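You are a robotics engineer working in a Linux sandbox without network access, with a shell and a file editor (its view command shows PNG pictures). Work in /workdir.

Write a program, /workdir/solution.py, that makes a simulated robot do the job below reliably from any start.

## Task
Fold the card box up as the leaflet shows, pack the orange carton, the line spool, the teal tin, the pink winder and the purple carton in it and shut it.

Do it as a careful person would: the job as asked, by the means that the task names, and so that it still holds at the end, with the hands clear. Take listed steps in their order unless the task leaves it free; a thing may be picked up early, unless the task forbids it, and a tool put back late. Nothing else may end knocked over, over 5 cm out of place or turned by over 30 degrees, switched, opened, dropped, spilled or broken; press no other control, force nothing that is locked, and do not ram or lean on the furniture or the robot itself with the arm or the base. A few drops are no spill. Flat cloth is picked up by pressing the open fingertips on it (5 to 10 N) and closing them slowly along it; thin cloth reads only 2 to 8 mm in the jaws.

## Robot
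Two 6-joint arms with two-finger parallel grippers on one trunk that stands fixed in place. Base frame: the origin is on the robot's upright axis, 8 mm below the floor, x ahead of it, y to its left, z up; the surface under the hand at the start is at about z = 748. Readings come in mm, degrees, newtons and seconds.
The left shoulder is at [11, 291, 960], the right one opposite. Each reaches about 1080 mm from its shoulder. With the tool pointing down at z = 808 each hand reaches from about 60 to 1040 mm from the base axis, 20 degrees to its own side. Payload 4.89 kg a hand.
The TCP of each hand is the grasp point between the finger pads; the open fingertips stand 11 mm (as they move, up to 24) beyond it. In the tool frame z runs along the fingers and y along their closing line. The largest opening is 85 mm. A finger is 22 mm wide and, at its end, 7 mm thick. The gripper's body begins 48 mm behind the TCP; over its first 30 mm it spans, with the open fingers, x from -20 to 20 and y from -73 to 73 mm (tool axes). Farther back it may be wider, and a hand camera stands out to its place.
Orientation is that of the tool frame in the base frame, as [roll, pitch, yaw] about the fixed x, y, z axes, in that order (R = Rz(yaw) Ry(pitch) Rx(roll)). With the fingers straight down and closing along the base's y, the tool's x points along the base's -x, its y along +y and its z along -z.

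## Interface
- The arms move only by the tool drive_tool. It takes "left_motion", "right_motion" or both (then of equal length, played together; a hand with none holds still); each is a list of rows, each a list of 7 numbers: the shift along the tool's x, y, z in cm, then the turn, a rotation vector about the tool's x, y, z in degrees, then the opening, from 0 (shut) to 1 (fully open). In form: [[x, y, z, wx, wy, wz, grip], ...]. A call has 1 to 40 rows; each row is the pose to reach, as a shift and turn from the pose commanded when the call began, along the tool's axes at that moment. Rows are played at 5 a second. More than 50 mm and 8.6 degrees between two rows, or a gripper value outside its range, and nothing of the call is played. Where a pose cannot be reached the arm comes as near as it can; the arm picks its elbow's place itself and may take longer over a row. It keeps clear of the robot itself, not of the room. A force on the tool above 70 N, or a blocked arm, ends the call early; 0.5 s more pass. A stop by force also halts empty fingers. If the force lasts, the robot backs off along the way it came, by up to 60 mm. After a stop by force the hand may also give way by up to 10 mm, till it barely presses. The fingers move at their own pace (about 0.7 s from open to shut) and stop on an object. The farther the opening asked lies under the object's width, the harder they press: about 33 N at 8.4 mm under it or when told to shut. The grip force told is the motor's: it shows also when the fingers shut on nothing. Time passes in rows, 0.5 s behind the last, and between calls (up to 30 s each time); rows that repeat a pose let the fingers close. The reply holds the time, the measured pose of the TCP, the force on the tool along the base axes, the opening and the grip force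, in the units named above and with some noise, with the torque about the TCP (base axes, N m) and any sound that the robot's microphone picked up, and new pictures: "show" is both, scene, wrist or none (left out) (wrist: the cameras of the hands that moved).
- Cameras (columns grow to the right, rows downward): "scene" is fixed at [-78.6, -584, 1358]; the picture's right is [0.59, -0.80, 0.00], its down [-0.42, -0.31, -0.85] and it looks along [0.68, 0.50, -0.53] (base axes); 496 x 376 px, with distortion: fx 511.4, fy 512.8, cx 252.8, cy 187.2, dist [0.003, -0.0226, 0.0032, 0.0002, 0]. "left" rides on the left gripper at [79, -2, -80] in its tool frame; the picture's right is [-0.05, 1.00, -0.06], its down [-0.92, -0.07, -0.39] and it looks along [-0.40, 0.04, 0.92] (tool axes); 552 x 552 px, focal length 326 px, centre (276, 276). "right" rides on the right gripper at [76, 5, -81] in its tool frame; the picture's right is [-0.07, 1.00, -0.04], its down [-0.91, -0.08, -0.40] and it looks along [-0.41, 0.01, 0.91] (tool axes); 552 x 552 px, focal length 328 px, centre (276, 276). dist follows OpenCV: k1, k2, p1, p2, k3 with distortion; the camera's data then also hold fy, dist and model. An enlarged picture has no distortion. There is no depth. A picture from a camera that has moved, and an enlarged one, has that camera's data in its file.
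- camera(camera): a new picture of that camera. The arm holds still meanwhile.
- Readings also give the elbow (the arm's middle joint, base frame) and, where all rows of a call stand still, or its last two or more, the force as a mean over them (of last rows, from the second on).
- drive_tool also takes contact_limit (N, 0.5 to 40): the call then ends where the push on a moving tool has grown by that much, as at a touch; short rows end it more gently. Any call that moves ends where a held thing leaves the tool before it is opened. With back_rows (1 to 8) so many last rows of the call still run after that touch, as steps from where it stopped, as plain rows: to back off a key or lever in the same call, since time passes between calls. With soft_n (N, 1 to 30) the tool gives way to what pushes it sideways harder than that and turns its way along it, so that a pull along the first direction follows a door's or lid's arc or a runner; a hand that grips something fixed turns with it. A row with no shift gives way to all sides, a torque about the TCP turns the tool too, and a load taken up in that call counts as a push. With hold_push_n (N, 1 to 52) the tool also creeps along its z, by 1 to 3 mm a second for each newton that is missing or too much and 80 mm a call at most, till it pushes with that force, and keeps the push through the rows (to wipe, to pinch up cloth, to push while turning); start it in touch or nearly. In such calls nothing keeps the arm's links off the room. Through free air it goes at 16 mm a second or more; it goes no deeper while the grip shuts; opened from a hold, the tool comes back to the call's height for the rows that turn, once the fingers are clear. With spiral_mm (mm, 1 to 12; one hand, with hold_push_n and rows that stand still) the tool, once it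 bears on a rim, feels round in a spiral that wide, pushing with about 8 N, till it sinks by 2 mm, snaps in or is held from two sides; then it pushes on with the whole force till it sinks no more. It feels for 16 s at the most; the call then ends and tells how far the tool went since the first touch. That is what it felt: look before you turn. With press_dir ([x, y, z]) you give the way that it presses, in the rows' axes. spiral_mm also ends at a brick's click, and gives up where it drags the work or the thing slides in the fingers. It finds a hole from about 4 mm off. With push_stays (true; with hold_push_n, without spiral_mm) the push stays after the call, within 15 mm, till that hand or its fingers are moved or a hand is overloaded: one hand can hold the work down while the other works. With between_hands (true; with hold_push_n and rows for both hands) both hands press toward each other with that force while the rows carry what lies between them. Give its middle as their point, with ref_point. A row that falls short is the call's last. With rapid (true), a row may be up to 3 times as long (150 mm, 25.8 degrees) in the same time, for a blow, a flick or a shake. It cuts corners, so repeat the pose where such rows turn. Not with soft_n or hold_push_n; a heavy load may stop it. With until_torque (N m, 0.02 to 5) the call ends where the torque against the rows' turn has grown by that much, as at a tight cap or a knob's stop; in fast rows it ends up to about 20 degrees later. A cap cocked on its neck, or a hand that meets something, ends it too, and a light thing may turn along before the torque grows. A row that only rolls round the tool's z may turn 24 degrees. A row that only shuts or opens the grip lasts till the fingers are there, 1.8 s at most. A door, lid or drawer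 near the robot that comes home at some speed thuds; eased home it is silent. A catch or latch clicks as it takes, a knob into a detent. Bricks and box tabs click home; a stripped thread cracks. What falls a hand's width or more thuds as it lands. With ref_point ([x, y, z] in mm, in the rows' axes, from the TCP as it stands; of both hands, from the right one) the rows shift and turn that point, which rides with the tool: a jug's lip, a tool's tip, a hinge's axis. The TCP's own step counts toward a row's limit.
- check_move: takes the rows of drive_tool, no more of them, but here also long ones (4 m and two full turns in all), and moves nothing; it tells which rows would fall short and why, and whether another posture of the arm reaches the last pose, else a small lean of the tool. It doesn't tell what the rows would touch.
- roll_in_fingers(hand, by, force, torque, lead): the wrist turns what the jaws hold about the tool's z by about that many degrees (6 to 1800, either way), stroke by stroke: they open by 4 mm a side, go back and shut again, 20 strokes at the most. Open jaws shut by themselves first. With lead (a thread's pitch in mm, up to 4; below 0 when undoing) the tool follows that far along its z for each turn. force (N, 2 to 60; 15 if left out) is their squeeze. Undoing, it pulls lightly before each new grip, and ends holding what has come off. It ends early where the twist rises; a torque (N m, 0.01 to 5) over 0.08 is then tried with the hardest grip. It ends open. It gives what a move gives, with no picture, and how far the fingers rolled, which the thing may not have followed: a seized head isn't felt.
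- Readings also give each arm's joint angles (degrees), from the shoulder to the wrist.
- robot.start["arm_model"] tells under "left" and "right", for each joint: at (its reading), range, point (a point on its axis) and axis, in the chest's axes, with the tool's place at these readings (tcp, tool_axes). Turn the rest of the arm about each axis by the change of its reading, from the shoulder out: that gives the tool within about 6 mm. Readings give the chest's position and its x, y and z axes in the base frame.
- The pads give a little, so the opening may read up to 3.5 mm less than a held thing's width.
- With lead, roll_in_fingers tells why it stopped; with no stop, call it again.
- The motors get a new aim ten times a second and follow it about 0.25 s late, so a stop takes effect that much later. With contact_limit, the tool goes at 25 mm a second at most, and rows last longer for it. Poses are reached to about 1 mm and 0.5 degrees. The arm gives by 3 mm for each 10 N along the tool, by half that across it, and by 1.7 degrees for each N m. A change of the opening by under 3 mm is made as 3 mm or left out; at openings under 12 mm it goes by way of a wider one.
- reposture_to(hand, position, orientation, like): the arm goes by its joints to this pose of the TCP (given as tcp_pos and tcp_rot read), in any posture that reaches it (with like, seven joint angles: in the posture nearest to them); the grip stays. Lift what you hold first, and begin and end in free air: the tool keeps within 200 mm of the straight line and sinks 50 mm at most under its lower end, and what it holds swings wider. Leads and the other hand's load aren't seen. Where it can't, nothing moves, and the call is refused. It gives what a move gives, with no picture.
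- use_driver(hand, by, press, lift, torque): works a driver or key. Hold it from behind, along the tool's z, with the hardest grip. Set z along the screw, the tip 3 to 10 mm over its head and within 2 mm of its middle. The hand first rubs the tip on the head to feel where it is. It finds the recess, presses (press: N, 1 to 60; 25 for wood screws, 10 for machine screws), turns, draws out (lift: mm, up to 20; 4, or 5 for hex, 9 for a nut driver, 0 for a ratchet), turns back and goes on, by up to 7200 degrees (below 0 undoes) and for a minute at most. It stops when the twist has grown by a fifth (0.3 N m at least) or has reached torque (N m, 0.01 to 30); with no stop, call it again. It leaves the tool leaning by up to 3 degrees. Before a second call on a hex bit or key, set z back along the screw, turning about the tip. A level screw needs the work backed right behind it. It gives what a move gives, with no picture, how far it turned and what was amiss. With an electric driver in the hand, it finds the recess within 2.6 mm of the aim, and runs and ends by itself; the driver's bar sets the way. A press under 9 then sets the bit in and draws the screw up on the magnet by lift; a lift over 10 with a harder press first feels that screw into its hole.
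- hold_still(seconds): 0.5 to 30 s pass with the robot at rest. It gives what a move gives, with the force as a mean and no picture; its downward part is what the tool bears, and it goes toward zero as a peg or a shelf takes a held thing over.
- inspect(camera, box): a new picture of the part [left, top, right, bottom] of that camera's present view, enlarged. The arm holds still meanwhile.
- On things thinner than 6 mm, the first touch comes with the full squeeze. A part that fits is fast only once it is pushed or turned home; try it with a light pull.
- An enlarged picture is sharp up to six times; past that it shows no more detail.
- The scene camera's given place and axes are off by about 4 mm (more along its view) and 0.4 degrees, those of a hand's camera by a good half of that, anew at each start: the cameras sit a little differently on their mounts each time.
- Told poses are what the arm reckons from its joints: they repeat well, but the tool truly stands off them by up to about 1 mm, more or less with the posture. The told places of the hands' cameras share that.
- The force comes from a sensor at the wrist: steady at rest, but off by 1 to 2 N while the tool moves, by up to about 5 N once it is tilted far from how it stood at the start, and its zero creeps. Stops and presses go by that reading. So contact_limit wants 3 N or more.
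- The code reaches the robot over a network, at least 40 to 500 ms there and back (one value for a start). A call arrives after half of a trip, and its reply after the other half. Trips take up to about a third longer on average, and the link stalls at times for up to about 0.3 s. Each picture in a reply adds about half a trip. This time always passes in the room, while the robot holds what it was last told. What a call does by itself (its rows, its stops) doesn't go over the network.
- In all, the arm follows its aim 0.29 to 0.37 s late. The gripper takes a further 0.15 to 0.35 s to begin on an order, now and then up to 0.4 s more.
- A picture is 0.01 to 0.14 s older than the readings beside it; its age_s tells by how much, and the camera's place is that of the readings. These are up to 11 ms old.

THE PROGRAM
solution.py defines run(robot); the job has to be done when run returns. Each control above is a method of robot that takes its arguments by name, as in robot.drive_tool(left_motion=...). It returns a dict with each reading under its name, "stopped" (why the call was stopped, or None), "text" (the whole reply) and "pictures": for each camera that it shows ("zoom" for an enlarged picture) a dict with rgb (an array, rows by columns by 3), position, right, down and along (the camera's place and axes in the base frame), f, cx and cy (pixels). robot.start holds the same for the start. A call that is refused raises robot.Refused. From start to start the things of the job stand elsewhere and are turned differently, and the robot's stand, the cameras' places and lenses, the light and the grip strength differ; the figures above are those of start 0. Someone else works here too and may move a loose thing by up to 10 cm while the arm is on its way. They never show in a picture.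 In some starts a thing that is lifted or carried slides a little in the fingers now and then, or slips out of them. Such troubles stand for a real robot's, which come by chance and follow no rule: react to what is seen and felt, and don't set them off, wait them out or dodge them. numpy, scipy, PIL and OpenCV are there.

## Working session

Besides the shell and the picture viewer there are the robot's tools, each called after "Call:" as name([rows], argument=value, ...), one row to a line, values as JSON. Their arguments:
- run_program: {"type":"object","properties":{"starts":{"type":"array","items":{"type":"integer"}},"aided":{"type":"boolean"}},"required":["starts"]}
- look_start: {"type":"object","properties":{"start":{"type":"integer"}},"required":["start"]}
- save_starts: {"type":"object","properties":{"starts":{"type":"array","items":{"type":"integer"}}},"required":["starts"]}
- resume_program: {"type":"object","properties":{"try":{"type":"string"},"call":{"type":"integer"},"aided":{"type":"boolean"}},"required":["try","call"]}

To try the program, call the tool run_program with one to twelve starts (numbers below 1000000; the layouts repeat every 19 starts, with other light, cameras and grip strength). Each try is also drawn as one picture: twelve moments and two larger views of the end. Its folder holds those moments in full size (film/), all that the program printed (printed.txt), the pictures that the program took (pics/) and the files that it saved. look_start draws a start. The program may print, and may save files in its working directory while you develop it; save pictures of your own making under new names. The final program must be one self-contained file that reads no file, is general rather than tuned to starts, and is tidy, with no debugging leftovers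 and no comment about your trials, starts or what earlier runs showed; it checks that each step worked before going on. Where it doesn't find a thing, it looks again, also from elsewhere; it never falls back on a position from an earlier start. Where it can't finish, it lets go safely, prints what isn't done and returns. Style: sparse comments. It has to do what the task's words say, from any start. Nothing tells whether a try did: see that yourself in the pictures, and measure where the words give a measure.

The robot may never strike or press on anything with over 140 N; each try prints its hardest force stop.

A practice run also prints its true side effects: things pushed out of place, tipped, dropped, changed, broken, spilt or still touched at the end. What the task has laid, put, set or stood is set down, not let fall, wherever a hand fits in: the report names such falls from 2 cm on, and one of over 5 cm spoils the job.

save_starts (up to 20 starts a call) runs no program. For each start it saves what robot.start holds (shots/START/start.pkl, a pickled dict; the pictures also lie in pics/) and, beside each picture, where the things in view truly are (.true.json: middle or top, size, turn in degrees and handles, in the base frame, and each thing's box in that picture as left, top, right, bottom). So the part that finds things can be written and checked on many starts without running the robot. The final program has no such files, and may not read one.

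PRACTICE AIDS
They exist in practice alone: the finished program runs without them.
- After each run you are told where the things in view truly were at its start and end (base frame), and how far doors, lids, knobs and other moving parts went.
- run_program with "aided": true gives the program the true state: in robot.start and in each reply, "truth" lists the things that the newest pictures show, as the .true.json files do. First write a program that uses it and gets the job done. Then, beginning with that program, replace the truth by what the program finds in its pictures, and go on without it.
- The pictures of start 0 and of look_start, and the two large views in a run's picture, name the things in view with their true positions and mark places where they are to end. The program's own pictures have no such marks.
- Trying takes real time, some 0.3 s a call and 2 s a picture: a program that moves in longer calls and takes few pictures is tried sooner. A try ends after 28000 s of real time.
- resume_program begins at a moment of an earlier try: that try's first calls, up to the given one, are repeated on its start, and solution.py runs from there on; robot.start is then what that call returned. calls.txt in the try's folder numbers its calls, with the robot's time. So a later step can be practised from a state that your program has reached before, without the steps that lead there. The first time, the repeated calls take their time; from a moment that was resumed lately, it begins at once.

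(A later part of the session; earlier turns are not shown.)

Call:
run_program(starts=[0,1,2,4,5,6,8,9,10,11], aided=true)

```text
start 0: the program ran to its end; ended at 912 s after 353 calls; force stops 0; side effects: none; picture: runs/039_start0/film.png
truly, at the start (base frame, mm): card box middle [528.0, -104.0, 749.0], turned -115.0 degrees; orange carton middle [741.0, 33.0, 758.0], turned -52.0 degrees; card box inside top [529.0, -104.0, 751.0], turned -115.0 degrees; line spool middle [491.0, -358.0, 756.0], turned 98.0 degrees; teal tin middle [441.0, -260.0, 758.0], turned -56.0 degrees; pink winder middle [697.0, -350.0, 757.0], turned 174.0 degrees; purple carton middle [472.0, 95.0, 757.0], turned 112.0 degrees; card box right back ear middle [552.0, -236.0, 749.0], turned to 0.0 degrees (shut 90.0, open 0.0); card box right lid wing middle [626.0, -259.0, 749.0], turned to 0.0 degrees (shut 90.0, open 0.0); card box left front ear middle [501.0, 30.0, 749.0], turned to 0.0 degrees (shut 90.0, open 0.0); card box right side middle [482.0, -204.0, 749.0], turned to 0.0 degrees (shut 90.0, open 0.0); card box left side middle [574.0, -3.0, 749.0], turned to 0.0 degrees (shut 90.0, open 0.0); card box left back ear middle [644.0, -35.0, 749.0], turned to 0.0 degrees (shut 90.0, open 0.0); card box right front ear middle [410.0, -171.0, 749.0], turned to 0.0 degrees (shut 90.0, open 0.0); card box front wall middle [456.0, -71.0, 749.0], turned to -0.0 degrees (shut 90.0, open 0.0); card box wall top middle [436.0, -62.0, 749.0], turned to -0.0 degrees (shut 90.0, open 0.0)
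truly, at the end (base frame, mm): card box middle [582.0, -206.0, 749.0], turned -10.0 degrees; card box inside top [582.0, -205.0, 751.0], turned -10.0 degrees; card box wall top middle [572.0, -262.0, 787.0], turned to 89.9 degrees (shut 90.0, open 0.0); card box front wall middle [571.0, -265.0, 768.0], turned to 89.2 degrees (shut 90.0, open 0.0); card box inner wall middle [572.0, -258.0, 769.0], turned to 89.0 degrees (shut 90.0, open 0.0); card box lid flap middle [573.0, -253.0, 768.0], turned to 83.7 degrees (shut 90.0, open 0.0); card box lid middle [583.0, -200.0, 785.0], turned to 95.6 degrees (shut 90.0, open 0.0); card box right side middle [671.0, -223.0, 768.0], turned to 91.9 degrees (shut 90.0, open 0.0); card box left side middle [492.0, -190.0, 768.0], turned to 90.1 degrees (shut 90.0, open 0.0); card box left lid wing middle [497.0, -186.0, 771.0], turned to 91.9 degrees (shut 90.0, open 0.0); card box back wall middle [592.0, -147.0, 768.0], turned to 86.9 degrees (shut 90.0, open 0.0); primer tin middle [940.0, -443.0, 772.0], turned -94.0 degrees
truly, parts that move: card box right back ear turns from 90 (shut) to 0 (open) degrees: 0 at the start, -71.5 to 167.1 on the way, 89.4 at the end; card box right lid wing turns from 90 (shut) to 0 (open) degrees: 0 at the start, 0 to 162.5 on the way, 91.9 at the end; card box left front ear turns from 90 (shut) to 0 (open) degrees: 0 at the start, -71.4 to 157.9 on the way, 89.5 at the end; card box right side turns from 90 (shut) to 0 (open) degrees: 0 at the start, 0 to 158.2 on the way, 91.9 at the end; card box left side turns from 90 (shut) to 0 (open) degrees: 0 at the start, 0 to 158.2 on the way, 90.1 at the end; card box left back ear turns from 90 (shut) to 0 (open) degrees: 0 at the start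, -71.4 to 169.9 on the way, 89.3 at the end; card box right front ear turns from 90 (shut) to 0 (open) degrees: 0 at the start, -71.5 to 166.3 on the way, 89.5 at the end; card box front wall turns from 90 (shut) to 0 (open) degrees: -0 at the start, -0 to 91.5 on the way, 89.2 at the end
finished
t=912 BW=86 FW=89 IW=89 LBE=89 LFE=89 LLW=91 LS=90 LID=95 LF=83 RBE=89 RFE=89 RLW=91 RS=91 WT=89

start 1: the program ran to its end; ended at 1025 s after 309 calls; force stops 1, the hardest at 70 N; side effects: none; picture: runs/039_start1/film.png
truly, at the start (base frame, mm): card box middle [563.0, -187.0, 741.0], turned 33.0 degrees; orange carton middle [700.0, -18.0, 750.0], turned -94.0 degrees; card box inside top [562.0, -185.0, 743.0], turned 33.0 degrees; line spool middle [608.0, -395.0, 749.0], turned 8.0 degrees; teal tin middle [408.0, -288.0, 751.0], turned 144.0 degrees; pink winder middle [470.0, -460.0, 750.0], turned -171.0 degrees; purple carton middle [590.0, 71.0, 750.0], turned 111.0 degrees; card box right lid wing middle [563.0, -3.0, 741.0], turned to 0.0 degrees (shut 90.0, open 0.0); card box lid flap middle [442.0, -3.0, 741.0], turned to 0.0 degrees (shut 90.0, open 0.0); card box right back ear middle [613.0, -61.0, 741.0], turned to 0.0 degrees (shut 90.0, open 0.0); card box lid middle [480.0, -60.0, 741.0], turned to -0.0 degrees (shut 90.0, open 0.0); card box left front ear middle [514.0, -314.0, 741.0], turned to 0.0 degrees (shut 90.0, open 0.0); card box back wall middle [520.0, -121.0, 741.0], turned to -0.0 degrees (shut 90.0, open 0.0); card box right side middle [656.0, -126.0, 741.0], turned to 0.0 degrees (shut 90.0, open 0.0); card box left side middle [471.0, -248.0, 741.0], turned to 0.0 degrees (shut 90.0, open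 0.0); card box left lid wing middle [394.0, -114.0, 741.0], turned to 0.0 degrees (shut 90.0, open 0.0)
truly, at the end (base frame, mm): card box middle [500.0, -149.0, 741.0], turned -90.0 degrees; orange carton middle [534.0, -116.0, 753.0], turned -90.0 degrees; card box inside top [501.0, -149.0, 743.0], turned -90.0 degrees; line spool middle [489.0, -102.0, 752.0], turned -22.0 degrees; teal tin middle [483.0, -371.0, 762.0], turned -155.0 degrees; pink winder middle [470.0, -460.0, 750.0], turned -171.0 degrees; purple carton middle [592.0, 112.0, 750.0], turned 111.0 degrees; primer tin middle [877.0, -557.0, 765.0], turned -28.0 degrees
truly, parts that move: card box right lid wing turns from 90 (shut) to 0 (open) degrees: 0 at the start, 0 to 163.2 on the way, 94.7 at the end; card box lid flap turns from 90 (shut) to 0 (open) degrees: 0 at the start, 0 to 127.4 on the way, 64.6 at the end; card box right back ear turns from 90 (shut) to 0 (open) degrees: 0 at the start, -69 to 168.6 on the way, 94.6 at the end; card box lid turns from 90 (shut) to 0 (open) degrees: -0 at the start, -0.1 to 1.7 on the way, 0.1 at the end; card box left front ear turns from 90 (shut) to 0 (open) degrees: 0 at the start, -70.8 to 169.1 on the way, 89.5 at the end; card box back wall turns from 90 (shut) to 0 (open) degrees: -0 at the start, -0.2 to 88.2 on the way, 36.8 at the end; card box right side turns from 90 (shut) to 0 (open) degrees: 0 at the start, 0 to 157.4 on the way, 91.9 at the end; card box left side turns from 90 (shut) to 0 (open) degrees: 0 at the start, 0 to 158 on the way, 90 at the end
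missed 41 set_aside ('teal tin',) stopped in row 7 (right hand): the held thing left the tool; the commanded pose is now the
missed 49 set_aside ('teal tin',) the teal tin is not to be seen
missed 54 set_aside ('teal tin',) the teal tin is not to be seen
missed 59 set_aside ('teal tin',) the teal tin is not to be seen
missed 59 raise_side () the teal tin is not to be seen
missed 178 roll_front () stopped in row 6 (right hand): the force on the tool passed its limit at 70 N (the reading
missed 309 pack ('teal tin',) the teal tin is not to be seen
ENDED in step 13 SystemError('too many')
t=1024 BW=36 FW=89 IW=89 LBE=94 LFE=89 LLW=94 LS=90 LF=64 RBE=94 RFE=89 RLW=94 RS=91 WT=89

start 2: the program ran to its end; ended at 703 s after 238 calls; force stops 0; side effects: none; picture: runs/039_start2/film.png
truly, at the start (base frame, mm): card box middle [559.0, 77.0, 745.0], turned -70.0 degrees; orange carton middle [646.0, 365.0, 754.0], turned -136.0 degrees; card box inside top [560.0, 77.0, 747.0], turned -70.0 degrees; line spool middle [520.0, 253.0, 753.0], turned -148.0 degrees; teal tin middle [509.0, -148.0, 755.0], turned -113.0 degrees; pink winder middle [464.0, -233.0, 753.0], turned 131.0 degrees; purple carton middle [622.0, -258.0, 754.0], turned 36.0 degrees; card box left side middle [521.0, 181.0, 745.0], turned to 0.0 degrees (shut 90.0, open 0.0); card box left back ear middle [594.0, 207.0, 745.0], turned to 0.0 degrees (shut 90.0, open 0.0); card box left front ear middle [447.0, 154.0, 745.0], turned to 0.0 degrees (shut 90.0, open 0.0); card box left lid wing middle [669.0, 223.0, 745.0], turned to 0.0 degrees (shut 90.0, open 0.0); card box back wall middle [632.0, 103.0, 745.0], turned to -0.0 degrees (shut 90.0, open 0.0); card box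 front wall middle [485.0, 50.0, 745.0], turned to -0.0 degrees (shut 90.0, open 0.0); card box wall top middle [464.0, 42.0, 745.0], turned to -0.0 degrees (shut 90.0, open 0.0); card box inner wall middle [443.0, 35.0, 745.0], turned to 0.0 degrees (shut 90.0, open 0.0); card box lid middle [701.0, 128.0, 745.0], turned to -0.0 degrees (shut 90.0, open 0.0)
truly, at the end (base frame, mm): card box middle [679.0, 33.0, 745.0], turned 45.0 degrees; orange carton middle [647.0, 387.0, 754.0], turned -136.0 degrees; card box inside top [678.0, 34.0, 747.0], turned 45.0 degrees; line spool middle [482.0, 327.0, 753.0], turned -148.0 degrees; teal tin middle [509.0, -148.0, 755.0], turned -113.0 degrees; pink winder middle [464.0, -233.0, 753.0], turned 131.0 degrees; purple carton middle [622.0, -258.0, 754.0], turned 36.0 degrees; card box lid flap middle [547.0, 165.0, 843.0], turned to 0.2 degrees (shut 90.0, open 0.0); card box lid middle [586.0, 127.0, 801.0], turned to 0.1 degrees (shut 90.0, open 0.0); card box left lid wing middle [529.0, 61.0, 814.0], turned to 92.8 degrees (shut 90.0, open 0.0); card box right lid wing middle [651.0, 183.0, 814.0], turned to 93.9 degrees (shut 90.0, open 0.0); card box back wall middle [627.0, 86.0, 757.0], turned to 37.3 degrees (shut 90.0, open 0.0); card box left back ear middle [592.0, 22.0, 764.0], turned to 93.8 degrees (shut 90.0, open 0.0); card box right back ear middle [691.0, 119.0, 763.0], turned to 98.3 degrees (shut 90.0, open 0.0); card box left side middle [615.0, -32.0, 764.0], turned to 90.4 degrees (shut 90.0, open 0.0); card box right side middle [744.0, 97.0, 764.0], turned to 92.0 degrees (shut 90.0, open 0.0)
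truly, parts that move: card box left side turns from 90 (shut) to 0 (open) degrees: 0 at the start, 0 to 158 on the way, 90.4 at the end; card box left back ear turns from 90 (shut) to 0 (open) degrees: 0 at the start, -70.9 to 169.1 on the way, 93.8 at the end; card box left front ear turns from 90 (shut) to 0 (open) degrees: 0 at the start, -70.9 to 169.1 on the way, 89.5 at the end; card box left lid wing turns from 90 (shut) to 0 (open) degrees: 0 at the start, 0 to 162.1 on the way, 92.8 at the end; card box back wall turns from 90 (shut) to 0 (open) degrees: -0 at the start, -0.1 to 89.7 on the way, 37.3 at the end; card box front wall turns from 90 (shut) to 0 (open) degrees: -0 at the start, -0 to 91.7 on the way, 89.2 at the end; card box wall top turns from 90 (shut) to 0 (open) degrees: -0 at the start, -0 to 97.1 on the way, 88.1 at the end; card box inner wall turns from 90 (shut) to 0 (open) degrees: 0 at the start, 0 to 105.8 on the way, 90.8 at the end
missed 80 turn_ears (1,) an ear does not stay in
missed 232 fold_flap () a pose is out of reach
missed 234 fold_flap () a pose is out of reach
missed 236 fold_flap () a pose is out of reach
missed 238 fold_flap () a pose is out of reach
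ENDED in step 10 Missed('a pose is out of reach')
t=703 BW=37 FW=89 IW=90 LBE=93 LFE=89 LLW=92 LS=90 RBE=98 RFE=89 RLW=93 RS=92 WT=88

start 4: the program ran to its end; ended at 972 s after 348 calls; force stops 0; side effects: none; picture: runs/039_start4/film.png
truly, at the start (base frame, mm): card box middle [663.0, -20.0, 748.0], turned -116.0 degrees; orange carton middle [604.0, 192.0, 757.0], turned 63.0 degrees; card box inside top [665.0, -20.0, 749.0], turned -116.0 degrees; line spool middle [732.0, -255.0, 755.0], turned -48.0 degrees; teal tin middle [531.0, -221.0, 756.0], turned -140.0 degrees; pink winder middle [621.0, -259.0, 757.0], turned 174.0 degrees; purple carton middle [792.0, 198.0, 756.0], turned 42.0 degrees; card box left front ear middle [640.0, 114.0, 748.0], turned to 0.0 degrees (shut 90.0, open 0.0); card box left side middle [712.0, 80.0, 748.0], turned to 0.0 degrees (shut 90.0, open 0.0); card box right side middle [615.0, -119.0, 748.0], turned to 0.0 degrees (shut 90.0, open 0.0); card box right back ear middle [685.0, -153.0, 748.0], turned to 0.0 degrees (shut 90.0, open 0.0); card box right front ear middle [544.0, -84.0, 748.0], turned to 0.0 degrees (shut 90.0, open 0.0); card box inner wall middle [553.0, 34.0, 748.0], turned to 0.0 degrees (shut 90.0, open 0.0); card box wall top middle [573.0, 24.0, 748.0], turned to -0.0 degrees (shut 90.0, open 0.0); card box front wall middle [593.0, 15.0, 748.0], turned to -0.0 degrees (shut 90.0, open 0.0); card box left back ear middle [781.0, 46.0, 748.0], turned to 0.0 degrees (shut 90.0, open 0.0)
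truly, at the end (base frame, mm): card box middle [676.0, -117.0, 748.0], turned -10.0 degrees; card box inside top [677.0, -115.0, 749.0], turned -10.0 degrees; card box wall top middle [666.0, -172.0, 786.0], turned to 87.8 degrees (shut 90.0, open 0.0); card box front wall middle [666.0, -175.0, 767.0], turned to 89.2 degrees (shut 90.0, open 0.0); card box inner wall middle [667.0, -168.0, 768.0], turned to 91.1 degrees (shut 90.0, open 0.0); card box lid middle [678.0, -110.0, 783.0], turned to 96.5 degrees (shut 90.0, open 0.0); card box right side middle [766.0, -133.0, 767.0], turned to 92.0 degrees (shut 90.0, open 0.0); card box left side middle [586.0, -100.0, 767.0], turned to 90.0 degrees (shut 90.0, open 0.0); card box left lid wing middle [592.0, -96.0, 769.0], turned to 92.1 degrees (shut 90.0, open 0.0); card box back wall middle [687.0, -57.0, 767.0], turned to 87.0 degrees (shut 90.0, open 0.0); primer tin middle [1041.0, -365.0, 771.0], turned -106.0 degrees
truly, parts that move: card box left front ear turns from 90 (shut) to 0 (open) degrees: 0 at the start, -70.7 to 168.7 on the way, 89.5 at the end; card box left side turns from 90 (shut) to 0 (open) degrees: 0 at the start, 0 to 157.9 on the way, 90 at the end; card box right side turns from 90 (shut) to 0 (open) degrees: 0 at the start, 0 to 158 on the way, 92 at the end; card box right back ear turns from 90 (shut) to 0 (open) degrees: 0 at the start, -70.8 to 167.8 on the way, 89.4 at the end; card box right front ear turns from 90 (shut) to 0 (open) degrees: 0 at the start, -70.8 to 168.3 on the way, 89.5 at the end; card box inner wall turns from 90 (shut) to 0 (open) degrees: 0 at the start, 0 to 104.1 on the way, 91.1 at the end; card box wall top turns from 90 (shut) to 0 (open) degrees: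 -0 at the start, -0 to 97.2 on the way, 87.8 at the end; card box front wall turns from 90 (shut) to 0 (open) degrees: -0 at the start, -0 to 91.6 on the way, 89.2 at the end
finished
t=971 BW=87 FW=89 IW=91 LBE=89 LFE=89 LLW=92 LS=90 LID=96 LF=82 RBE=89 RFE=89 RLW=93 RS=92 WT=87

start 5: the program ran to its end; ended at 1161 s after 382 calls; force stops 0; side effects: none; picture: runs/039_start5/film.png
truly, at the start (base frame, mm): card box middle [687.0, -49.0, 732.0], turned -75.0 degrees; orange carton middle [507.0, -216.0, 741.0], turned -52.0 degrees; card box inside top [689.0, -49.0, 733.0], turned -75.0 degrees; line spool middle [610.0, -377.0, 740.0], turned 57.0 degrees; teal tin middle [593.0, -284.0, 740.0], turned 132.0 degrees; pink winder middle [693.0, 177.0, 739.0], turned -156.0 degrees; purple carton middle [900.0, 110.0, 740.0], turned -117.0 degrees; card box left front ear middle [582.0, 37.0, 732.0], turned to 0.0 degrees (shut 90.0, open 0.0); card box left side middle [658.0, 58.0, 732.0], turned to 0.0 degrees (shut 90.0, open 0.0); card box left back ear middle [733.0, 78.0, 732.0], turned to 0.0 degrees (shut 90.0, open 0.0); card box wall top middle [590.0, -75.0, 732.0], turned to -0.0 degrees (shut 90.0, open 0.0); card box front wall middle [612.0, -70.0, 732.0], turned to -0.0 degrees (shut 90.0, open 0.0); card box inner wall middle [569.0, -81.0, 732.0], turned to 0.0 degrees (shut 90.0, open 0.0); card box right front ear middle [640.0, -176.0, 732.0], turned to 0.0 degrees (shut 90.0, open 0.0); card box back wall middle [763.0, -28.0, 732.0], turned to -0.0 degrees (shut 90.0, open 0.0); card box left lid wing middle [809.0, 89.0, 732.0], turned to 0.0 degrees (shut 90.0, open 0.0)
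truly, at the end (base frame, mm): card box middle [696.0, -119.0, 732.0], turned -10.0 degrees; card box wall top middle [686.0, -174.0, 770.0], turned to 87.5 degrees (shut 90.0, open 0.0); card box front wall middle [686.0, -177.0, 751.0], turned to 89.2 degrees (shut 90.0, open 0.0); card box inner wall middle [687.0, -170.0, 751.0], turned to 91.4 degrees (shut 90.0, open 0.0); card box lid flap middle [688.0, -166.0, 752.0], turned to 84.8 degrees (shut 90.0, open 0.0); card box lid middle [697.0, -112.0, 768.0], turned to 94.5 degrees (shut 90.0, open 0.0); card box right side middle [786.0, -135.0, 751.0], turned to 92.0 degrees (shut 90.0, open 0.0); card box left lid wing middle [612.0, -99.0, 755.0], turned to 92.8 degrees (shut 90.0, open 0.0); card box left side middle [606.0, -103.0, 751.0], turned to 90.0 degrees (shut 90.0, open 0.0); card box back wall middle [707.0, -60.0, 751.0], turned to 86.8 degrees (shut 90.0, open 0.0); card box leaflet middle [1063.0, -155.0, 863.0], turned -114.0 degrees
truly, parts that move: card box left front ear turns from 90 (shut) to 0 (open) degrees: 0 at the start, -68.8 to 169.3 on the way, 89.5 at the end; card box left side turns from 90 (shut) to 0 (open) degrees: 0 at the start, 0 to 157.4 on the way, 90 at the end; card box left back ear turns from 90 (shut) to 0 (open) degrees: 0 at the start, -68.8 to 167.8 on the way, 89.2 at the end; card box wall top turns from 90 (shut) to 0 (open) degrees: -0 at the start, -0 to 97.1 on the way, 87.5 at the end; card box front wall turns from 90 (shut) to 0 (open) degrees: -0 at the start, -0 to 91.8 on the way, 89.2 at the end; card box inner wall turns from 90 (shut) to 0 (open) degrees: 0 at the start, 0 to 104.6 on the way, 91.4 at the end; card box right front ear turns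 from 90 (shut) to 0 (open) degrees: 0 at the start, -70 to 169.2 on the way, 89.5 at the end; card box back wall turns from 90 (shut) to 0 (open) degrees: -0 at the start, -0.1 to 91.2 on the way, 86.8 at the end
missed 94 turn_ears (1,) an ear does not stay in
missed 277 pack ('orange carton',) stopped in row 8 (right hand): the held thing left the tool; the commanded pose is now the
finished
t=1161 BW=86 FW=89 IW=91 LBE=89 LFE=89 LLW=92 LS=90 LID=94 LF=84 RBE=89 RFE=89 RLW=93 RS=92 WT=87

start 6: the program ran to its end; ended at 955 s after 351 calls; force stops 0; side effects: none; picture: runs/039_start6/film.png
truly, at the start (base frame, mm): card box middle [381.0, 2.0, 746.0], turned -87.0 degrees; orange carton middle [667.0, -98.0, 756.0], turned 48.0 degrees; card box inside top [383.0, 2.0, 748.0], turned -87.0 degrees; line spool middle [554.0, 270.0, 754.0], turned 32.0 degrees; teal tin middle [629.0, -186.0, 755.0], turned -124.0 degrees; pink winder middle [387.0, -260.0, 755.0], turned -25.0 degrees; purple carton middle [322.0, -229.0, 756.0], turned -61.0 degrees; card box left lid wing middle [529.0, 111.0, 746.0], turned to 0.0 degrees (shut 90.0, open 0.0); card box lid middle [532.0, 10.0, 746.0], turned to -0.0 degrees (shut 90.0, open 0.0); card box lid flap middle [601.0, 14.0, 746.0], turned to 0.0 degrees (shut 90.0, open 0.0); card box left back ear middle [452.0, 117.0, 746.0], turned to 0.0 degrees (shut 90.0, open 0.0); card box back wall middle [459.0, 6.0, 746.0], turned to -0.0 degrees (shut 90.0, open 0.0); card box left side middle [375.0, 113.0, 746.0], turned to 0.0 degrees (shut 90.0, open 0.0); card box right lid wing middle [540.0, -90.0, 746.0], turned to 0.0 degrees (shut 90.0, open 0.0); card box right back ear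 middle [464.0, -104.0, 746.0], turned to 0.0 degrees (shut 90.0, open 0.0); card box leaflet middle [840.0, -18.0, 878.0], turned -85.0 degrees
truly, at the end (base frame, mm): card box middle [460.0, -79.0, 746.0], turned -10.0 degrees; card box wall top middle [450.0, -134.0, 785.0], turned to 89.5 degrees (shut 90.0, open 0.0); card box front wall middle [449.0, -137.0, 766.0], turned to 89.2 degrees (shut 90.0, open 0.0); card box inner wall middle [451.0, -130.0, 766.0], turned to 89.5 degrees (shut 90.0, open 0.0); card box lid flap middle [451.0, -126.0, 765.0], turned to 83.6 degrees (shut 90.0, open 0.0); card box lid middle [461.0, -72.0, 782.0], turned to 95.7 degrees (shut 90.0, open 0.0); card box right side middle [549.0, -95.0, 766.0], turned to 92.0 degrees (shut 90.0, open 0.0); card box left side middle [370.0, -63.0, 766.0], turned to 89.8 degrees (shut 90.0, open 0.0); card box left lid wing middle [376.0, -59.0, 768.0], turned to 94.2 degrees (shut 90.0, open 0.0); card box back wall middle [470.0, -20.0, 766.0], turned to 86.9 degrees (shut 90.0, open 0.0)
truly, parts that move: card box left lid wing turns from 90 (shut) to 0 (open) degrees: 0 at the start, 0 to 166 on the way, 94.2 at the end; card box lid turns from 90 (shut) to 0 (open) degrees: -0 at the start, -0.1 to 95.7 on the way, 95.7 at the end; card box lid flap turns from 90 (shut) to 0 (open) degrees: 0 at the start, 0 to 127.4 on the way, 83.6 at the end; card box left back ear turns from 90 (shut) to 0 (open) degrees: 0 at the start, -72.9 to 168.2 on the way, 89.2 at the end; card box back wall turns from 90 (shut) to 0 (open) degrees: -0 at the start, -0.1 to 91.7 on the way, 86.9 at the end; card box left side turns from 90 (shut) to 0 (open) degrees: 0 at the start, 0 to 158.7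 on the way, 89.8 at the end; card box right lid wing turns from 90 (shut) to 0 (open) degrees: 0 at the start, 0 to 163 on the way, 92.5 at the end; card box right back ear turns from 90 (shut) to 0 (open) degrees: 0 at the start, -72.3 to 169.2 on the way, 89.4 at the end
missed 97 turn_ears (1,) an ear does not stay in
finished
t=955 BW=86 FW=89 IW=89 LBE=89 LFE=89 LLW=94 LS=89 LID=95 LF=83 RBE=89 RFE=89 RLW=92 RS=92 WT=89

start 8: the program ran to its end; ended at 1066 s after 387 calls; force stops 0; side effects: none; picture: runs/039_start8/film.png
truly, at the start (base frame, mm): card box middle [622.0, 53.0, 751.0], turned -74.0 degrees; orange carton middle [733.0, 290.0, 760.0], turned -93.0 degrees; card box inside top [624.0, 53.0, 753.0], turned -74.0 degrees; line spool middle [655.0, 252.0, 758.0], turned 112.0 degrees; teal tin middle [659.0, -215.0, 760.0], turned -138.0 degrees; pink winder middle [789.0, -164.0, 759.0], turned -94.0 degrees; purple carton middle [795.0, -263.0, 760.0], turned -27.0 degrees; card box left side middle [592.0, 159.0, 751.0], turned to 0.0 degrees (shut 90.0, open 0.0); card box left front ear middle [516.0, 137.0, 751.0], turned to 0.0 degrees (shut 90.0, open 0.0); card box left back ear middle [666.0, 180.0, 751.0], turned to 0.0 degrees (shut 90.0, open 0.0); card box right front ear middle [577.0, -75.0, 751.0], turned to 0.0 degrees (shut 90.0, open 0.0); card box left lid wing middle [742.0, 192.0, 751.0], turned to 0.0 degrees (shut 90.0, open 0.0); card box right side middle [653.0, -54.0, 751.0], turned to 0.0 degrees (shut 90.0, open 0.0); card box front wall middle [547.0, 31.0, 751.0], turned to -0.0 degrees (shut 90.0, open 0.0); card box back wall middle [698.0, 74.0, 751.0], turned to -0.0 degrees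 (shut 90.0, open 0.0); card box wall top middle [526.0, 25.0, 751.0], turned to -0.0 degrees (shut 90.0, open 0.0)
truly, at the end (base frame, mm): card box middle [647.0, -18.0, 751.0], turned -10.0 degrees; card box wall top middle [637.0, -73.0, 789.0], turned to 87.7 degrees (shut 90.0, open 0.0); card box front wall middle [637.0, -77.0, 770.0], turned to 89.2 degrees (shut 90.0, open 0.0); card box inner wall middle [638.0, -70.0, 771.0], turned to 91.2 degrees (shut 90.0, open 0.0); card box lid flap middle [639.0, -65.0, 771.0], turned to 84.5 degrees (shut 90.0, open 0.0); card box lid middle [648.0, -11.0, 788.0], turned to 94.8 degrees (shut 90.0, open 0.0); card box right side middle [736.0, -34.0, 770.0], turned to 92.0 degrees (shut 90.0, open 0.0); card box left lid wing middle [563.0, 2.0, 774.0], turned to 91.8 degrees (shut 90.0, open 0.0); card box left side middle [557.0, -2.0, 770.0], turned to 89.8 degrees (shut 90.0, open 0.0); card box back wall middle [657.0, 41.0, 770.0], turned to 86.8 degrees (shut 90.0, open 0.0)
truly, parts that move: card box left side turns from 90 (shut) to 0 (open) degrees: 0 at the start, 0 to 157.6 on the way, 89.8 at the end; card box left front ear turns from 90 (shut) to 0 (open) degrees: 0 at the start, -69.7 to 169.7 on the way, 89.5 at the end; card box left back ear turns from 90 (shut) to 0 (open) degrees: 0 at the start, -69.7 to 167.2 on the way, 89.3 at the end; card box right front ear turns from 90 (shut) to 0 (open) degrees: 0 at the start, -69 to 164.4 on the way, 89.5 at the end; card box left lid wing turns from 90 (shut) to 0 (open) degrees: 0 at the start, 0 to 161.8 on the way, 91.8 at the end; card box right side turns from 90 (shut) to 0 (open) degrees: 0 at the start, 0 to 157.4 on the way,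 92 at the end; card box front wall turns from 90 (shut) to 0 (open) degrees: -0 at the start, -0 to 91.7 on the way, 89.2 at the end; card box back wall turns from 90 (shut) to 0 (open) degrees: -0 at the start, -0.1 to 91.2 on the way, 86.8 at the end
missed 29 set_aside ('orange carton',) nothing is in the fingers
missed 120 turn_ears (-1,) an ear does not stay in
missed 326 pack ('purple carton',) stopped in row 15 (right hand): the held thing left the tool; the commanded pose is now th
missed 339 pack ('purple carton',) stopped in row 5 (right hand): the held thing left the tool; the commanded pose is now the
finished
t=1066 BW=86 FW=89 IW=91 LBE=89 LFE=89 LLW=91 LS=89 LID=94 LF=84 RBE=89 RFE=89 RLW=93 RS=92 WT=87

start 9: the program ran to its end; ended at 1170 s after 361 calls; force stops 0; side effects: none; picture: runs/039_start9/film.png
truly, at the start (base frame, mm): card box middle [641.0, 112.0, 741.0], turned -79.0 degrees; orange carton middle [782.0, -135.0, 750.0], turned -21.0 degrees; card box inside top [643.0, 112.0, 743.0], turned -79.0 degrees; line spool middle [507.0, -118.0, 748.0], turned 89.0 degrees; teal tin middle [810.0, 322.0, 749.0], turned 115.0 degrees; pink winder middle [705.0, 383.0, 749.0], turned -22.0 degrees; purple carton middle [577.0, -259.0, 750.0], turned 164.0 degrees; card box right front ear middle [584.0, -11.0, 741.0], turned to 0.0 degrees (shut 90.0, open 0.0); card box left front ear middle [543.0, 205.0, 741.0], turned to 0.0 degrees (shut 90.0, open 0.0); card box right side middle [662.0, 3.0, 741.0], turned to 0.0 degrees (shut 90.0, open 0.0); card box left side middle [621.0, 220.0, 741.0], turned to 0.0 degrees (shut 90.0, open 0.0); card box left back ear middle [697.0, 235.0, 741.0], turned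 to 0.0 degrees (shut 90.0, open 0.0); card box right back ear middle [738.0, 18.0, 741.0], turned to 0.0 degrees (shut 90.0, open 0.0); card box front wall middle [565.0, 97.0, 741.0], turned to -0.0 degrees (shut 90.0, open 0.0); card box wall top middle [543.0, 93.0, 741.0], turned to -0.0 degrees (shut 90.0, open 0.0); card box inner wall middle [521.0, 89.0, 741.0], turned to 0.0 degrees (shut 90.0, open 0.0)
truly, at the end (base frame, mm): card box middle [660.0, 36.0, 741.0], turned -10.0 degrees; card box wall top middle [650.0, -19.0, 780.0], turned to 86.9 degrees (shut 90.0, open 0.0); card box front wall middle [650.0, -22.0, 761.0], turned to 89.2 degrees (shut 90.0, open 0.0); card box inner wall middle [651.0, -15.0, 761.0], turned to 92.0 degrees (shut 90.0, open 0.0); card box lid flap middle [652.0, -11.0, 759.0], turned to 83.2 degrees (shut 90.0, open 0.0); card box lid middle [662.0, 43.0, 776.0], turned to 96.1 degrees (shut 90.0, open 0.0); card box right side middle [750.0, 20.0, 761.0], turned to 92.0 degrees (shut 90.0, open 0.0); card box left side middle [570.0, 53.0, 761.0], turned to 90.0 degrees (shut 90.0, open 0.0); card box left lid wing middle [576.0, 57.0, 763.0], turned to 92.2 degrees (shut 90.0, open 0.0); card box back wall middle [671.0, 95.0, 761.0], turned to 86.9 degrees (shut 90.0, open 0.0)
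truly, parts that move: card box right front ear turns from 90 (shut) to 0 (open) degrees: 0 at the start, -68.1 to 168.5 on the way, 89.5 at the end; card box left front ear turns from 90 (shut) to 0 (open) degrees: 0 at the start, -71.4 to 168.5 on the way, 89.5 at the end; card box right side turns from 90 (shut) to 0 (open) degrees: 0 at the start, 0 to 157.2 on the way, 92 at the end; card box left side turns from 90 (shut) to 0 (open) degrees: 0 at the start, 0 to 158.2 on the way, 90 at the end; card box left back ear turns from 90 (shut) to 0 (open) degrees: 0 at the start, -71.3 to 170.2 on the way, 89.3 at the end; card box right back ear turns from 90 (shut) to 0 (open) degrees: 0 at the start, -68 to 167.2 on the way, 89.4 at the end; card box front wall turns from 90 (shut) to 0 (open) degrees: -0 at the start, -0 to 91.9 on the way, 89.2 at the end; card box wall top turns from 90 (shut) to 0 (open) degrees: -0 at the start, -0 to 97 on the way, 86.9 at the end
missed 121 turn_ears (-1,) an ear does not stay in
missed 242 fold_flap () a pose is out of reach
finished
t=1170 BW=86 FW=89 IW=92 LBE=89 LFE=89 LLW=92 LS=90 LID=96 LF=83 RBE=89 RFE=89 RLW=94 RS=92 WT=86

start 10: the program ran to its end; ended at 1009 s after 347 calls; force stops 0; side effects: none; picture: runs/039_start10/film.png
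truly, at the start (base frame, mm): card box middle [675.0, 30.0, 743.0], turned -151.0 degrees; orange carton middle [786.0, 167.0, 752.0], turned 104.0 degrees; card box inside top [676.0, 28.0, 745.0], turned -151.0 degrees; line spool middle [755.0, -281.0, 751.0], turned -111.0 degrees; teal tin middle [626.0, -282.0, 752.0], turned -177.0 degrees; pink winder middle [880.0, -315.0, 751.0], turned -137.0 degrees; purple carton middle [558.0, 209.0, 751.0], turned 170.0 degrees; card box inner wall middle [615.0, 137.0, 743.0], turned to 0.0 degrees (shut 90.0, open 0.0); card box wall top middle [626.0, 118.0, 743.0], turned to -0.0 degrees (shut 90.0, open 0.0); card box front wall middle [637.0, 98.0, 743.0], turned to -0.0 degrees (shut 90.0, open 0.0); card box right front ear middle [540.0, 45.0, 743.0], turned to 0.0 degrees (shut 90.0, open 0.0); card box right lid wing middle [662.0, -153.0, 743.0], turned to 0.0 degrees (shut 90.0, open 0.0); card box left front ear middle [733.0, 153.0, 743.0], turned to 0.0 degrees (shut 90.0, open 0.0); card box right side middle [579.0, -24.0, 743.0], turned to 0.0 degrees (shut 90.0, open 0.0); card box right back ear middle [617.0, -92.0, 743.0], turned to 0.0 degrees (shut 90.0, open 0.0); card box lid flap middle [783.0, -162.0, 743.0], turned to 0.0 degrees (shut 90.0, open 0.0)
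truly, at the end (base frame, mm): card box middle [657.0, -132.0, 743.0], turned -10.0 degrees; card box wall top middle [647.0, -187.0, 782.0], turned to 87.9 degrees (shut 90.0, open 0.0); card box front wall middle [647.0, -190.0, 763.0], turned to 89.2 degrees (shut 90.0, open 0.0); card box inner wall middle [648.0, -183.0, 763.0], turned to 91.0 degrees (shut 90.0, open 0.0); card box lid middle [659.0, -125.0, 778.0], turned to 96.1 degrees (shut 90.0, open 0.0); card box right side middle [747.0, -148.0, 763.0], turned to 91.9 degrees (shut 90.0, open 0.0); card box left side middle [567.0, -115.0, 763.0], turned to 89.9 degrees (shut 90.0, open 0.0); card box left lid wing middle [573.0, -111.0, 765.0], turned to 92.0 degrees (shut 90.0, open 0.0); card box back wall middle [668.0, -73.0, 763.0], turned to 86.9 degrees (shut 90.0, open 0.0); card box leaflet middle [977.0, 44.0, 875.0], turned -87.0 degrees
truly, parts that move: card box inner wall turns from 90 (shut) to 0 (open) degrees: 0 at the start, 0 to 103.4 on the way, 91 at the end; card box wall top turns from 90 (shut) to 0 (open) degrees: -0 at the start, -0 to 97.4 on the way, 87.9 at the end; card box front wall turns from 90 (shut) to 0 (open) degrees: -0 at the start, -0 to 91.3 on the way, 89.2 at the end; card box right front ear turns from 90 (shut) to 0 (open) degrees: 0 at the start, -68.1 to 168.1 on the way, 89.5 at the end; card box right lid wing turns from 90 (shut) to 0 (open) degrees: 0 at the start, 0 to 164.2 on the way, 93.4 at the end; card box left front ear turns from 90 (shut) to 0 (open) degrees: 0 at the start, -71.8 to 161.7 on the way, 89.5 at the end; card box right side turns from 90 (shut) to 0 (open) degrees: 0 at the start, 0 to 157.2 on the way, 91.9 at the end;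 card box right back ear turns from 90 (shut) to 0 (open) degrees: 0 at the start, -68.1 to 168 on the way, 89.4 at the end
missed 293 pack ('pink winder',) the pink winder is not in the box
missed 300 pack ('pink winder',) the fingers met something
finished
t=1008 BW=86 FW=89 IW=91 LBE=89 LFE=89 LLW=92 LS=89 LID=96 LF=83 RBE=89 RFE=89 RLW=93 RS=91 WT=87

start 11: the program ran to its end; ended at 1044 s after 326 calls; force stops 0; side effects: none; picture: runs/039_start11/film.png
truly, at the start (base frame, mm): card box middle [584.0, -9.0, 738.0], turned 88.0 degrees; orange carton middle [690.0, 179.0, 746.0], turned 104.0 degrees; card box inside top [582.0, -9.0, 739.0], turned 88.0 degrees; line spool middle [523.0, -291.0, 746.0], turned 137.0 degrees; teal tin middle [416.0, 201.0, 747.0], turned 23.0 degrees; pink winder middle [650.0, -248.0, 745.0], turned 22.0 degrees; purple carton middle [463.0, -358.0, 746.0], turned 159.0 degrees; card box right back ear middle [510.0, 104.0, 738.0], turned to 0.0 degrees (shut 90.0, open 0.0); card box right side middle [588.0, 101.0, 738.0], turned to 0.0 degrees (shut 90.0, open 0.0); card box right lid wing middle [434.0, 97.0, 738.0], turned to 0.0 degrees (shut 90.0, open 0.0); card box right front ear middle [667.0, 98.0, 738.0], turned to 0.0 degrees (shut 90.0, open 0.0); card box back wall middle [506.0, -7.0, 738.0], turned to -0.0 degrees (shut 90.0, open 0.0); card box lid middle [433.0, -4.0, 738.0], turned to -0.0 degrees (shut 90.0, open 0.0); card box front wall middle [662.0, -12.0, 738.0], turned to -0.0 degrees (shut 90.0, open 0.0); card box wall top middle [684.0, -13.0, 738.0], turned to -0.0 degrees (shut 90.0, open 0.0); card box inner wall middle [706.0, -13.0, 738.0], turned to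 0.0 degrees (shut 90.0, open 0.0)
truly, at the end (base frame, mm): card box middle [559.0, -86.0, 738.0], turned -10.0 degrees; card box wall top middle [549.0, -142.0, 776.0], turned to 88.2 degrees (shut 90.0, open 0.0); card box front wall middle [549.0, -145.0, 757.0], turned to 89.2 degrees (shut 90.0, open 0.0); card box inner wall middle [550.0, -138.0, 757.0], turned to 90.7 degrees (shut 90.0, open 0.0); card box lid middle [560.0, -80.0, 773.0], turned to 95.6 degrees (shut 90.0, open 0.0); card box right side middle [649.0, -103.0, 757.0], turned to 92.0 degrees (shut 90.0, open 0.0); card box left side middle [469.0, -70.0, 757.0], turned to 89.7 degrees (shut 90.0, open 0.0); card box left lid wing middle [475.0, -66.0, 759.0], turned to 92.5 degrees (shut 90.0, open 0.0); card box back wall middle [570.0, -27.0, 757.0], turned to 86.9 degrees (shut 90.0, open 0.0); card box leaflet middle [894.0, 58.0, 869.0], turned -87.0 degrees; primer tin middle [944.0, -335.0, 764.0], turned -35.0 degrees
truly, parts that move: card box right back ear turns from 90 (shut) to 0 (open) degrees: 0 at the start, -70.8 to 167 on the way, 89.4 at the end; card box right side turns from 90 (shut) to 0 (open) degrees: 0 at the start, 0 to 158 on the way, 92 at the end; card box right lid wing turns from 90 (shut) to 0 (open) degrees: 0 at the start, 0 to 164.1 on the way, 93.9 at the end; card box right front ear turns from 90 (shut) to 0 (open) degrees: 0 at the start, -70.9 to 169.2 on the way, 89.5 at the end; card box back wall turns from 90 (shut) to 0 (open) degrees: -0 at the start, -0.2 to 91.6 on the way, 86.9 at the end; card box lid turns from 90 (shut) to 0 (open) degrees: -0 at the start, -0.1 to 95.6 on the way, 95.6 at the end; card box front wall turns from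 90 (shut) to 0 (open) degrees: -0 at the start, -0.1 to 91.7 on the way, 89.2 at the end; card box wall top turns from 90 (shut) to 0 (open) degrees: -0 at the start, -0 to 97.2 on the way, 88.2 at the end
missed 267 pack ('pink winder',) stopped in row 23 (right hand): the held thing left the tool; the commanded pose is now th
finished
t=1044 BW=86 FW=89 IW=90 LBE=89 LFE=89 LLW=92 LS=89 LID=95 LF=83 RBE=89 RFE=89 RLW=93 RS=92 WT=88
```

```bash
cd /workdir; S='s/ (FW|IW|WT)=(8[5-9]|9[0-2])//g'; for r in 2 5 6 8 9; do grep -B7 "MISSED.*ear does" runs/039_start$r/log.txt | grep -v "things\|travel<rest\|MISS" | sed -E 's/.*\| //; s/   angle \(//' | tr '\n' ' ' | cut -c1-260; echo; done; ./cl 039_start2 230 234 260 | grep -v things; grep -B2 "MISSED 242" runs/039_start9/log.txt | cut -c1-260; echo; ./cl 039_start1 162 183 150| grep -v things
```

```text
LBE=-39 LFE=-39 LS=89 RBE=95 RFE=72 RS=92 box[-1,15,1] 8.9 tilt0 LBE=-39 LS=89 RBE=95 RS=92 box[-1,15,1] 8.9 tilt0    fit True like 0.99/0.67 at 574,95,744 279 back 0 err 0.5,-1.2,0.3 'side', 1) 93 'back ear', 1) 98 'front ear', 1) 69 

LBE=-37 LFE=-37 LS=89 RBE=95 RFE=65 RS=92 box[-2,18,2] 9.3 tilt0 LBE=-37 LS=89 RBE=95 RFE=65 RS=92 box[-2,18,2] 9.3 tilt0    fit True like 0.99/0.69 at 709,-39,730 280 back 0 err -0.8,-1.1,-0.5 'side', 1) 93 'back ear', 1) 99 'front ear', 1) 63 

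LBE=-40 LFE=-40 LS=93 RBE=94 RFE=67 RS=92 box[-0,17,2] 9.1 tilt0 LBE=-40 LFE=-40 LS=93 RBE=94 RFE=67 RS=92 box[-0,17,2] 9.1 tilt0    fit True like 1.00/0.79 at 399,3,745 282 back 0 err -0.1,-0.2,0.1 'side', 1) 93 'back ear', 1) 97 'front ear', 1) 65 

LBE=93 LFE=67 LS=92 RBE=94 RFE=92 RS=92 box[1,17,2] -9.1 tilt0 LBE=93 LFE=67 LS=92 RBE=94 RFE=92 RS=92 box[1,17,2] -9.1 tilt0    fit True like 0.99/0.88 at 640,62,749 263 back 0 err -0.3,-0.0,-0.3 'side', -1) 93 'back ear', -1) 96 'front ear', -1) 66 

LBE=95 LFE=73 LS=92 RBE=94 RFE=93 RS=92 box[1,15,1] -7.9 tilt0 LBE=95 LFE=73 LS=92 RBE=94 RFE=93 RS=92 box[1,15,1] -7.9 tilt0    fit True like 0.99/0.87 at 655,117,740 263 back 0 err 0.4,-0.7,-0.2 'side', -1) 93 'back ear', -1) 99 'front ear', -1) 72 

230 lay_down R[-19.5,34.0,3.2] F[1,-0,1]
231 travel R[13.4,25.2,202.7] F[0,-0,-2] w85.2/0 | BW=37 FW=89 IW=90 LLW=92 RBE=98 RLW=93 RS=92 WT=88 box[-1,-1,1] -0.4
   fit True like 0.66/0.65 at 680,32,744 405 back 38 err 0.2,1.1,-0.1
   angle ('wing', 1) 96
== step 10 fold the lid's flap in call 231
   angle flap 0
232 travel R[1.4,185.2,156.5] F[1,-0,2] w30.0/0
   ! right hand out of reach, approached as far as the arm can: row 12 (row 12: the arm would meet the other arm; short by 12.0 mm and 5.0 degrees)
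   MISSED 232 fold_flap () a pose is out of reach
233 travel R[12.8,25.0,203.1] F[1,0,-1] w84.8/0 | BW=37 FW=89 IW=90 LLW=92 RBE=98 RLW=93 RS=92 WT=88 box[0,1,1] -0.1
   fit True like 0.59/0.60 at 680,32,744 405 back 39 err -0.2,1.3,-0.0
   angle flap 0
234 travel R[1.7,185.9,156.4] F[1,-1,1] w30.0/0
   ! right hand out of reach, approached as far as the arm can: row 12 (row 12: the arm would meet the other arm; short by 10.0 mm and 4.0 degrees)
   MISSED 234 fold_flap () a pose is out of reach
242 t800 travel<pinch<fold_flap R[2.4,177.2,158.0] F[1,-1,2] w30.4/0
   ! right hand out of reach, approached as far as the arm can: row 11 (row 11: the arm would meet the other arm; short by 7.0 mm and 3.0 degrees)
   MISSED 242 fold_flap () a pose is out of reach

162 raise_front l[1.2,20.6,8.3] F[-3,3,40] w51.4/10 R[0.9,-35.6,50.4] F[-1,-1,11]
163 raise_front l[1.4,20.5,8.3] F[-4,3,40] w51.4/10 R[0.7,-124.0,75.5] F[0,1,-2]
164 release L[-0.5,23.2,54.3] F[1,-1,0] w74.9/0
165 travel L[-89.1,313.4,169.5] F[1,-0,-1]
166 travel R[26.4,74.6,203.0] F[1,1,0] w84.7/0 | IW=16 LBE=95 RBE=95 RFE=96 RS=91 box[2,-1,1] 0.1
   fit True like 1.00/0.72 at 542,-192,740 -10 back 0 err 0.5,-1.7,0.0
== step 6 roll the front wall call 166
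167 travel R[0.0,-144.3,74.1] F[1,1,-1]
168 travel L[1.3,21.1,49.1] F[2,-0,0] w50.4/0
169 lower L[0.4,20.4,15.8] F[1,-2,0] w50.4/0
170 press L[0.8,20.1,8.5] F[-5,1,39] w52.5/11
171 roll_front l[1.0,20.1,8.5] F[-4,1,39] w52.1/11 R[0.3,-62.0,42.9] F[-0,-6,4]
172 roll_front l[0.9,20.1,8.6] F[-3,0,38] w52.1/10 R[1.0,-60.2,40.6] F[-4,-5,29]
173 release L[0.0,23.7,40.3] F[1,-1,-0] w74.9/0 r[1.1,-60.3,40.2] F[-5,-6,30]
174 roll_front L[-0.9,-24.9,76.9] F[1,-0,0] r[1.3,-60.2,40.2] F[-4,-6,29]
175 roll_front L[-0.4,-13.3,30.9] F[-2,0,9] r[1.6,-59.7,39.5] F[-3,-5,27]
176 roll_front L[-0.4,-24.3,10.1] F[-0,2,1] r[1.6,-60.1,39.2] F[-3,-6,27]
177 roll_front L[0.0,-33.8,9.2] F[-0,18,0] r[1.6,-62.6,39.1] F[-3,-13,25]
178 roll_front L[0.2,-42.0,8.6] F[1,-0,0]
   ! heard: click, click / stops so far: 1, the hardest at 70 N / stopped in row 6 (right hand): the force on the tool passed its limit at 70 N (the r
   MISSED 178 roll_front () stopped in row 6 (right hand): the force on the tool passed its limit at 70 N (the readings are from after the stop); the 
179 retreat L[-0.1,-42.0,8.5] F[1,2,0] w8.0/0
   ! stops so far: 1, the hardest at 70 N
180 retreat L[0.6,-42.7,167.7] F[2,-0,-0] w8.0/0
   ! stops so far: 1, the hardest at 70 N
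181 retreat R[1.8,-61.6,40.4] F[1,1,-1] w8.0/0
   ! stops so far: 1, the hardest at 70 N
182 retreat R[1.5,-61.4,167.0] F[1,-2,-7] w8.0/0
   ! stops so far: 1, the hardest at 70 N
183 travel L[-89.6,312.5,171.3] F[1,-0,0]
   ! stops so far: 1, the hardest at 70 N
```

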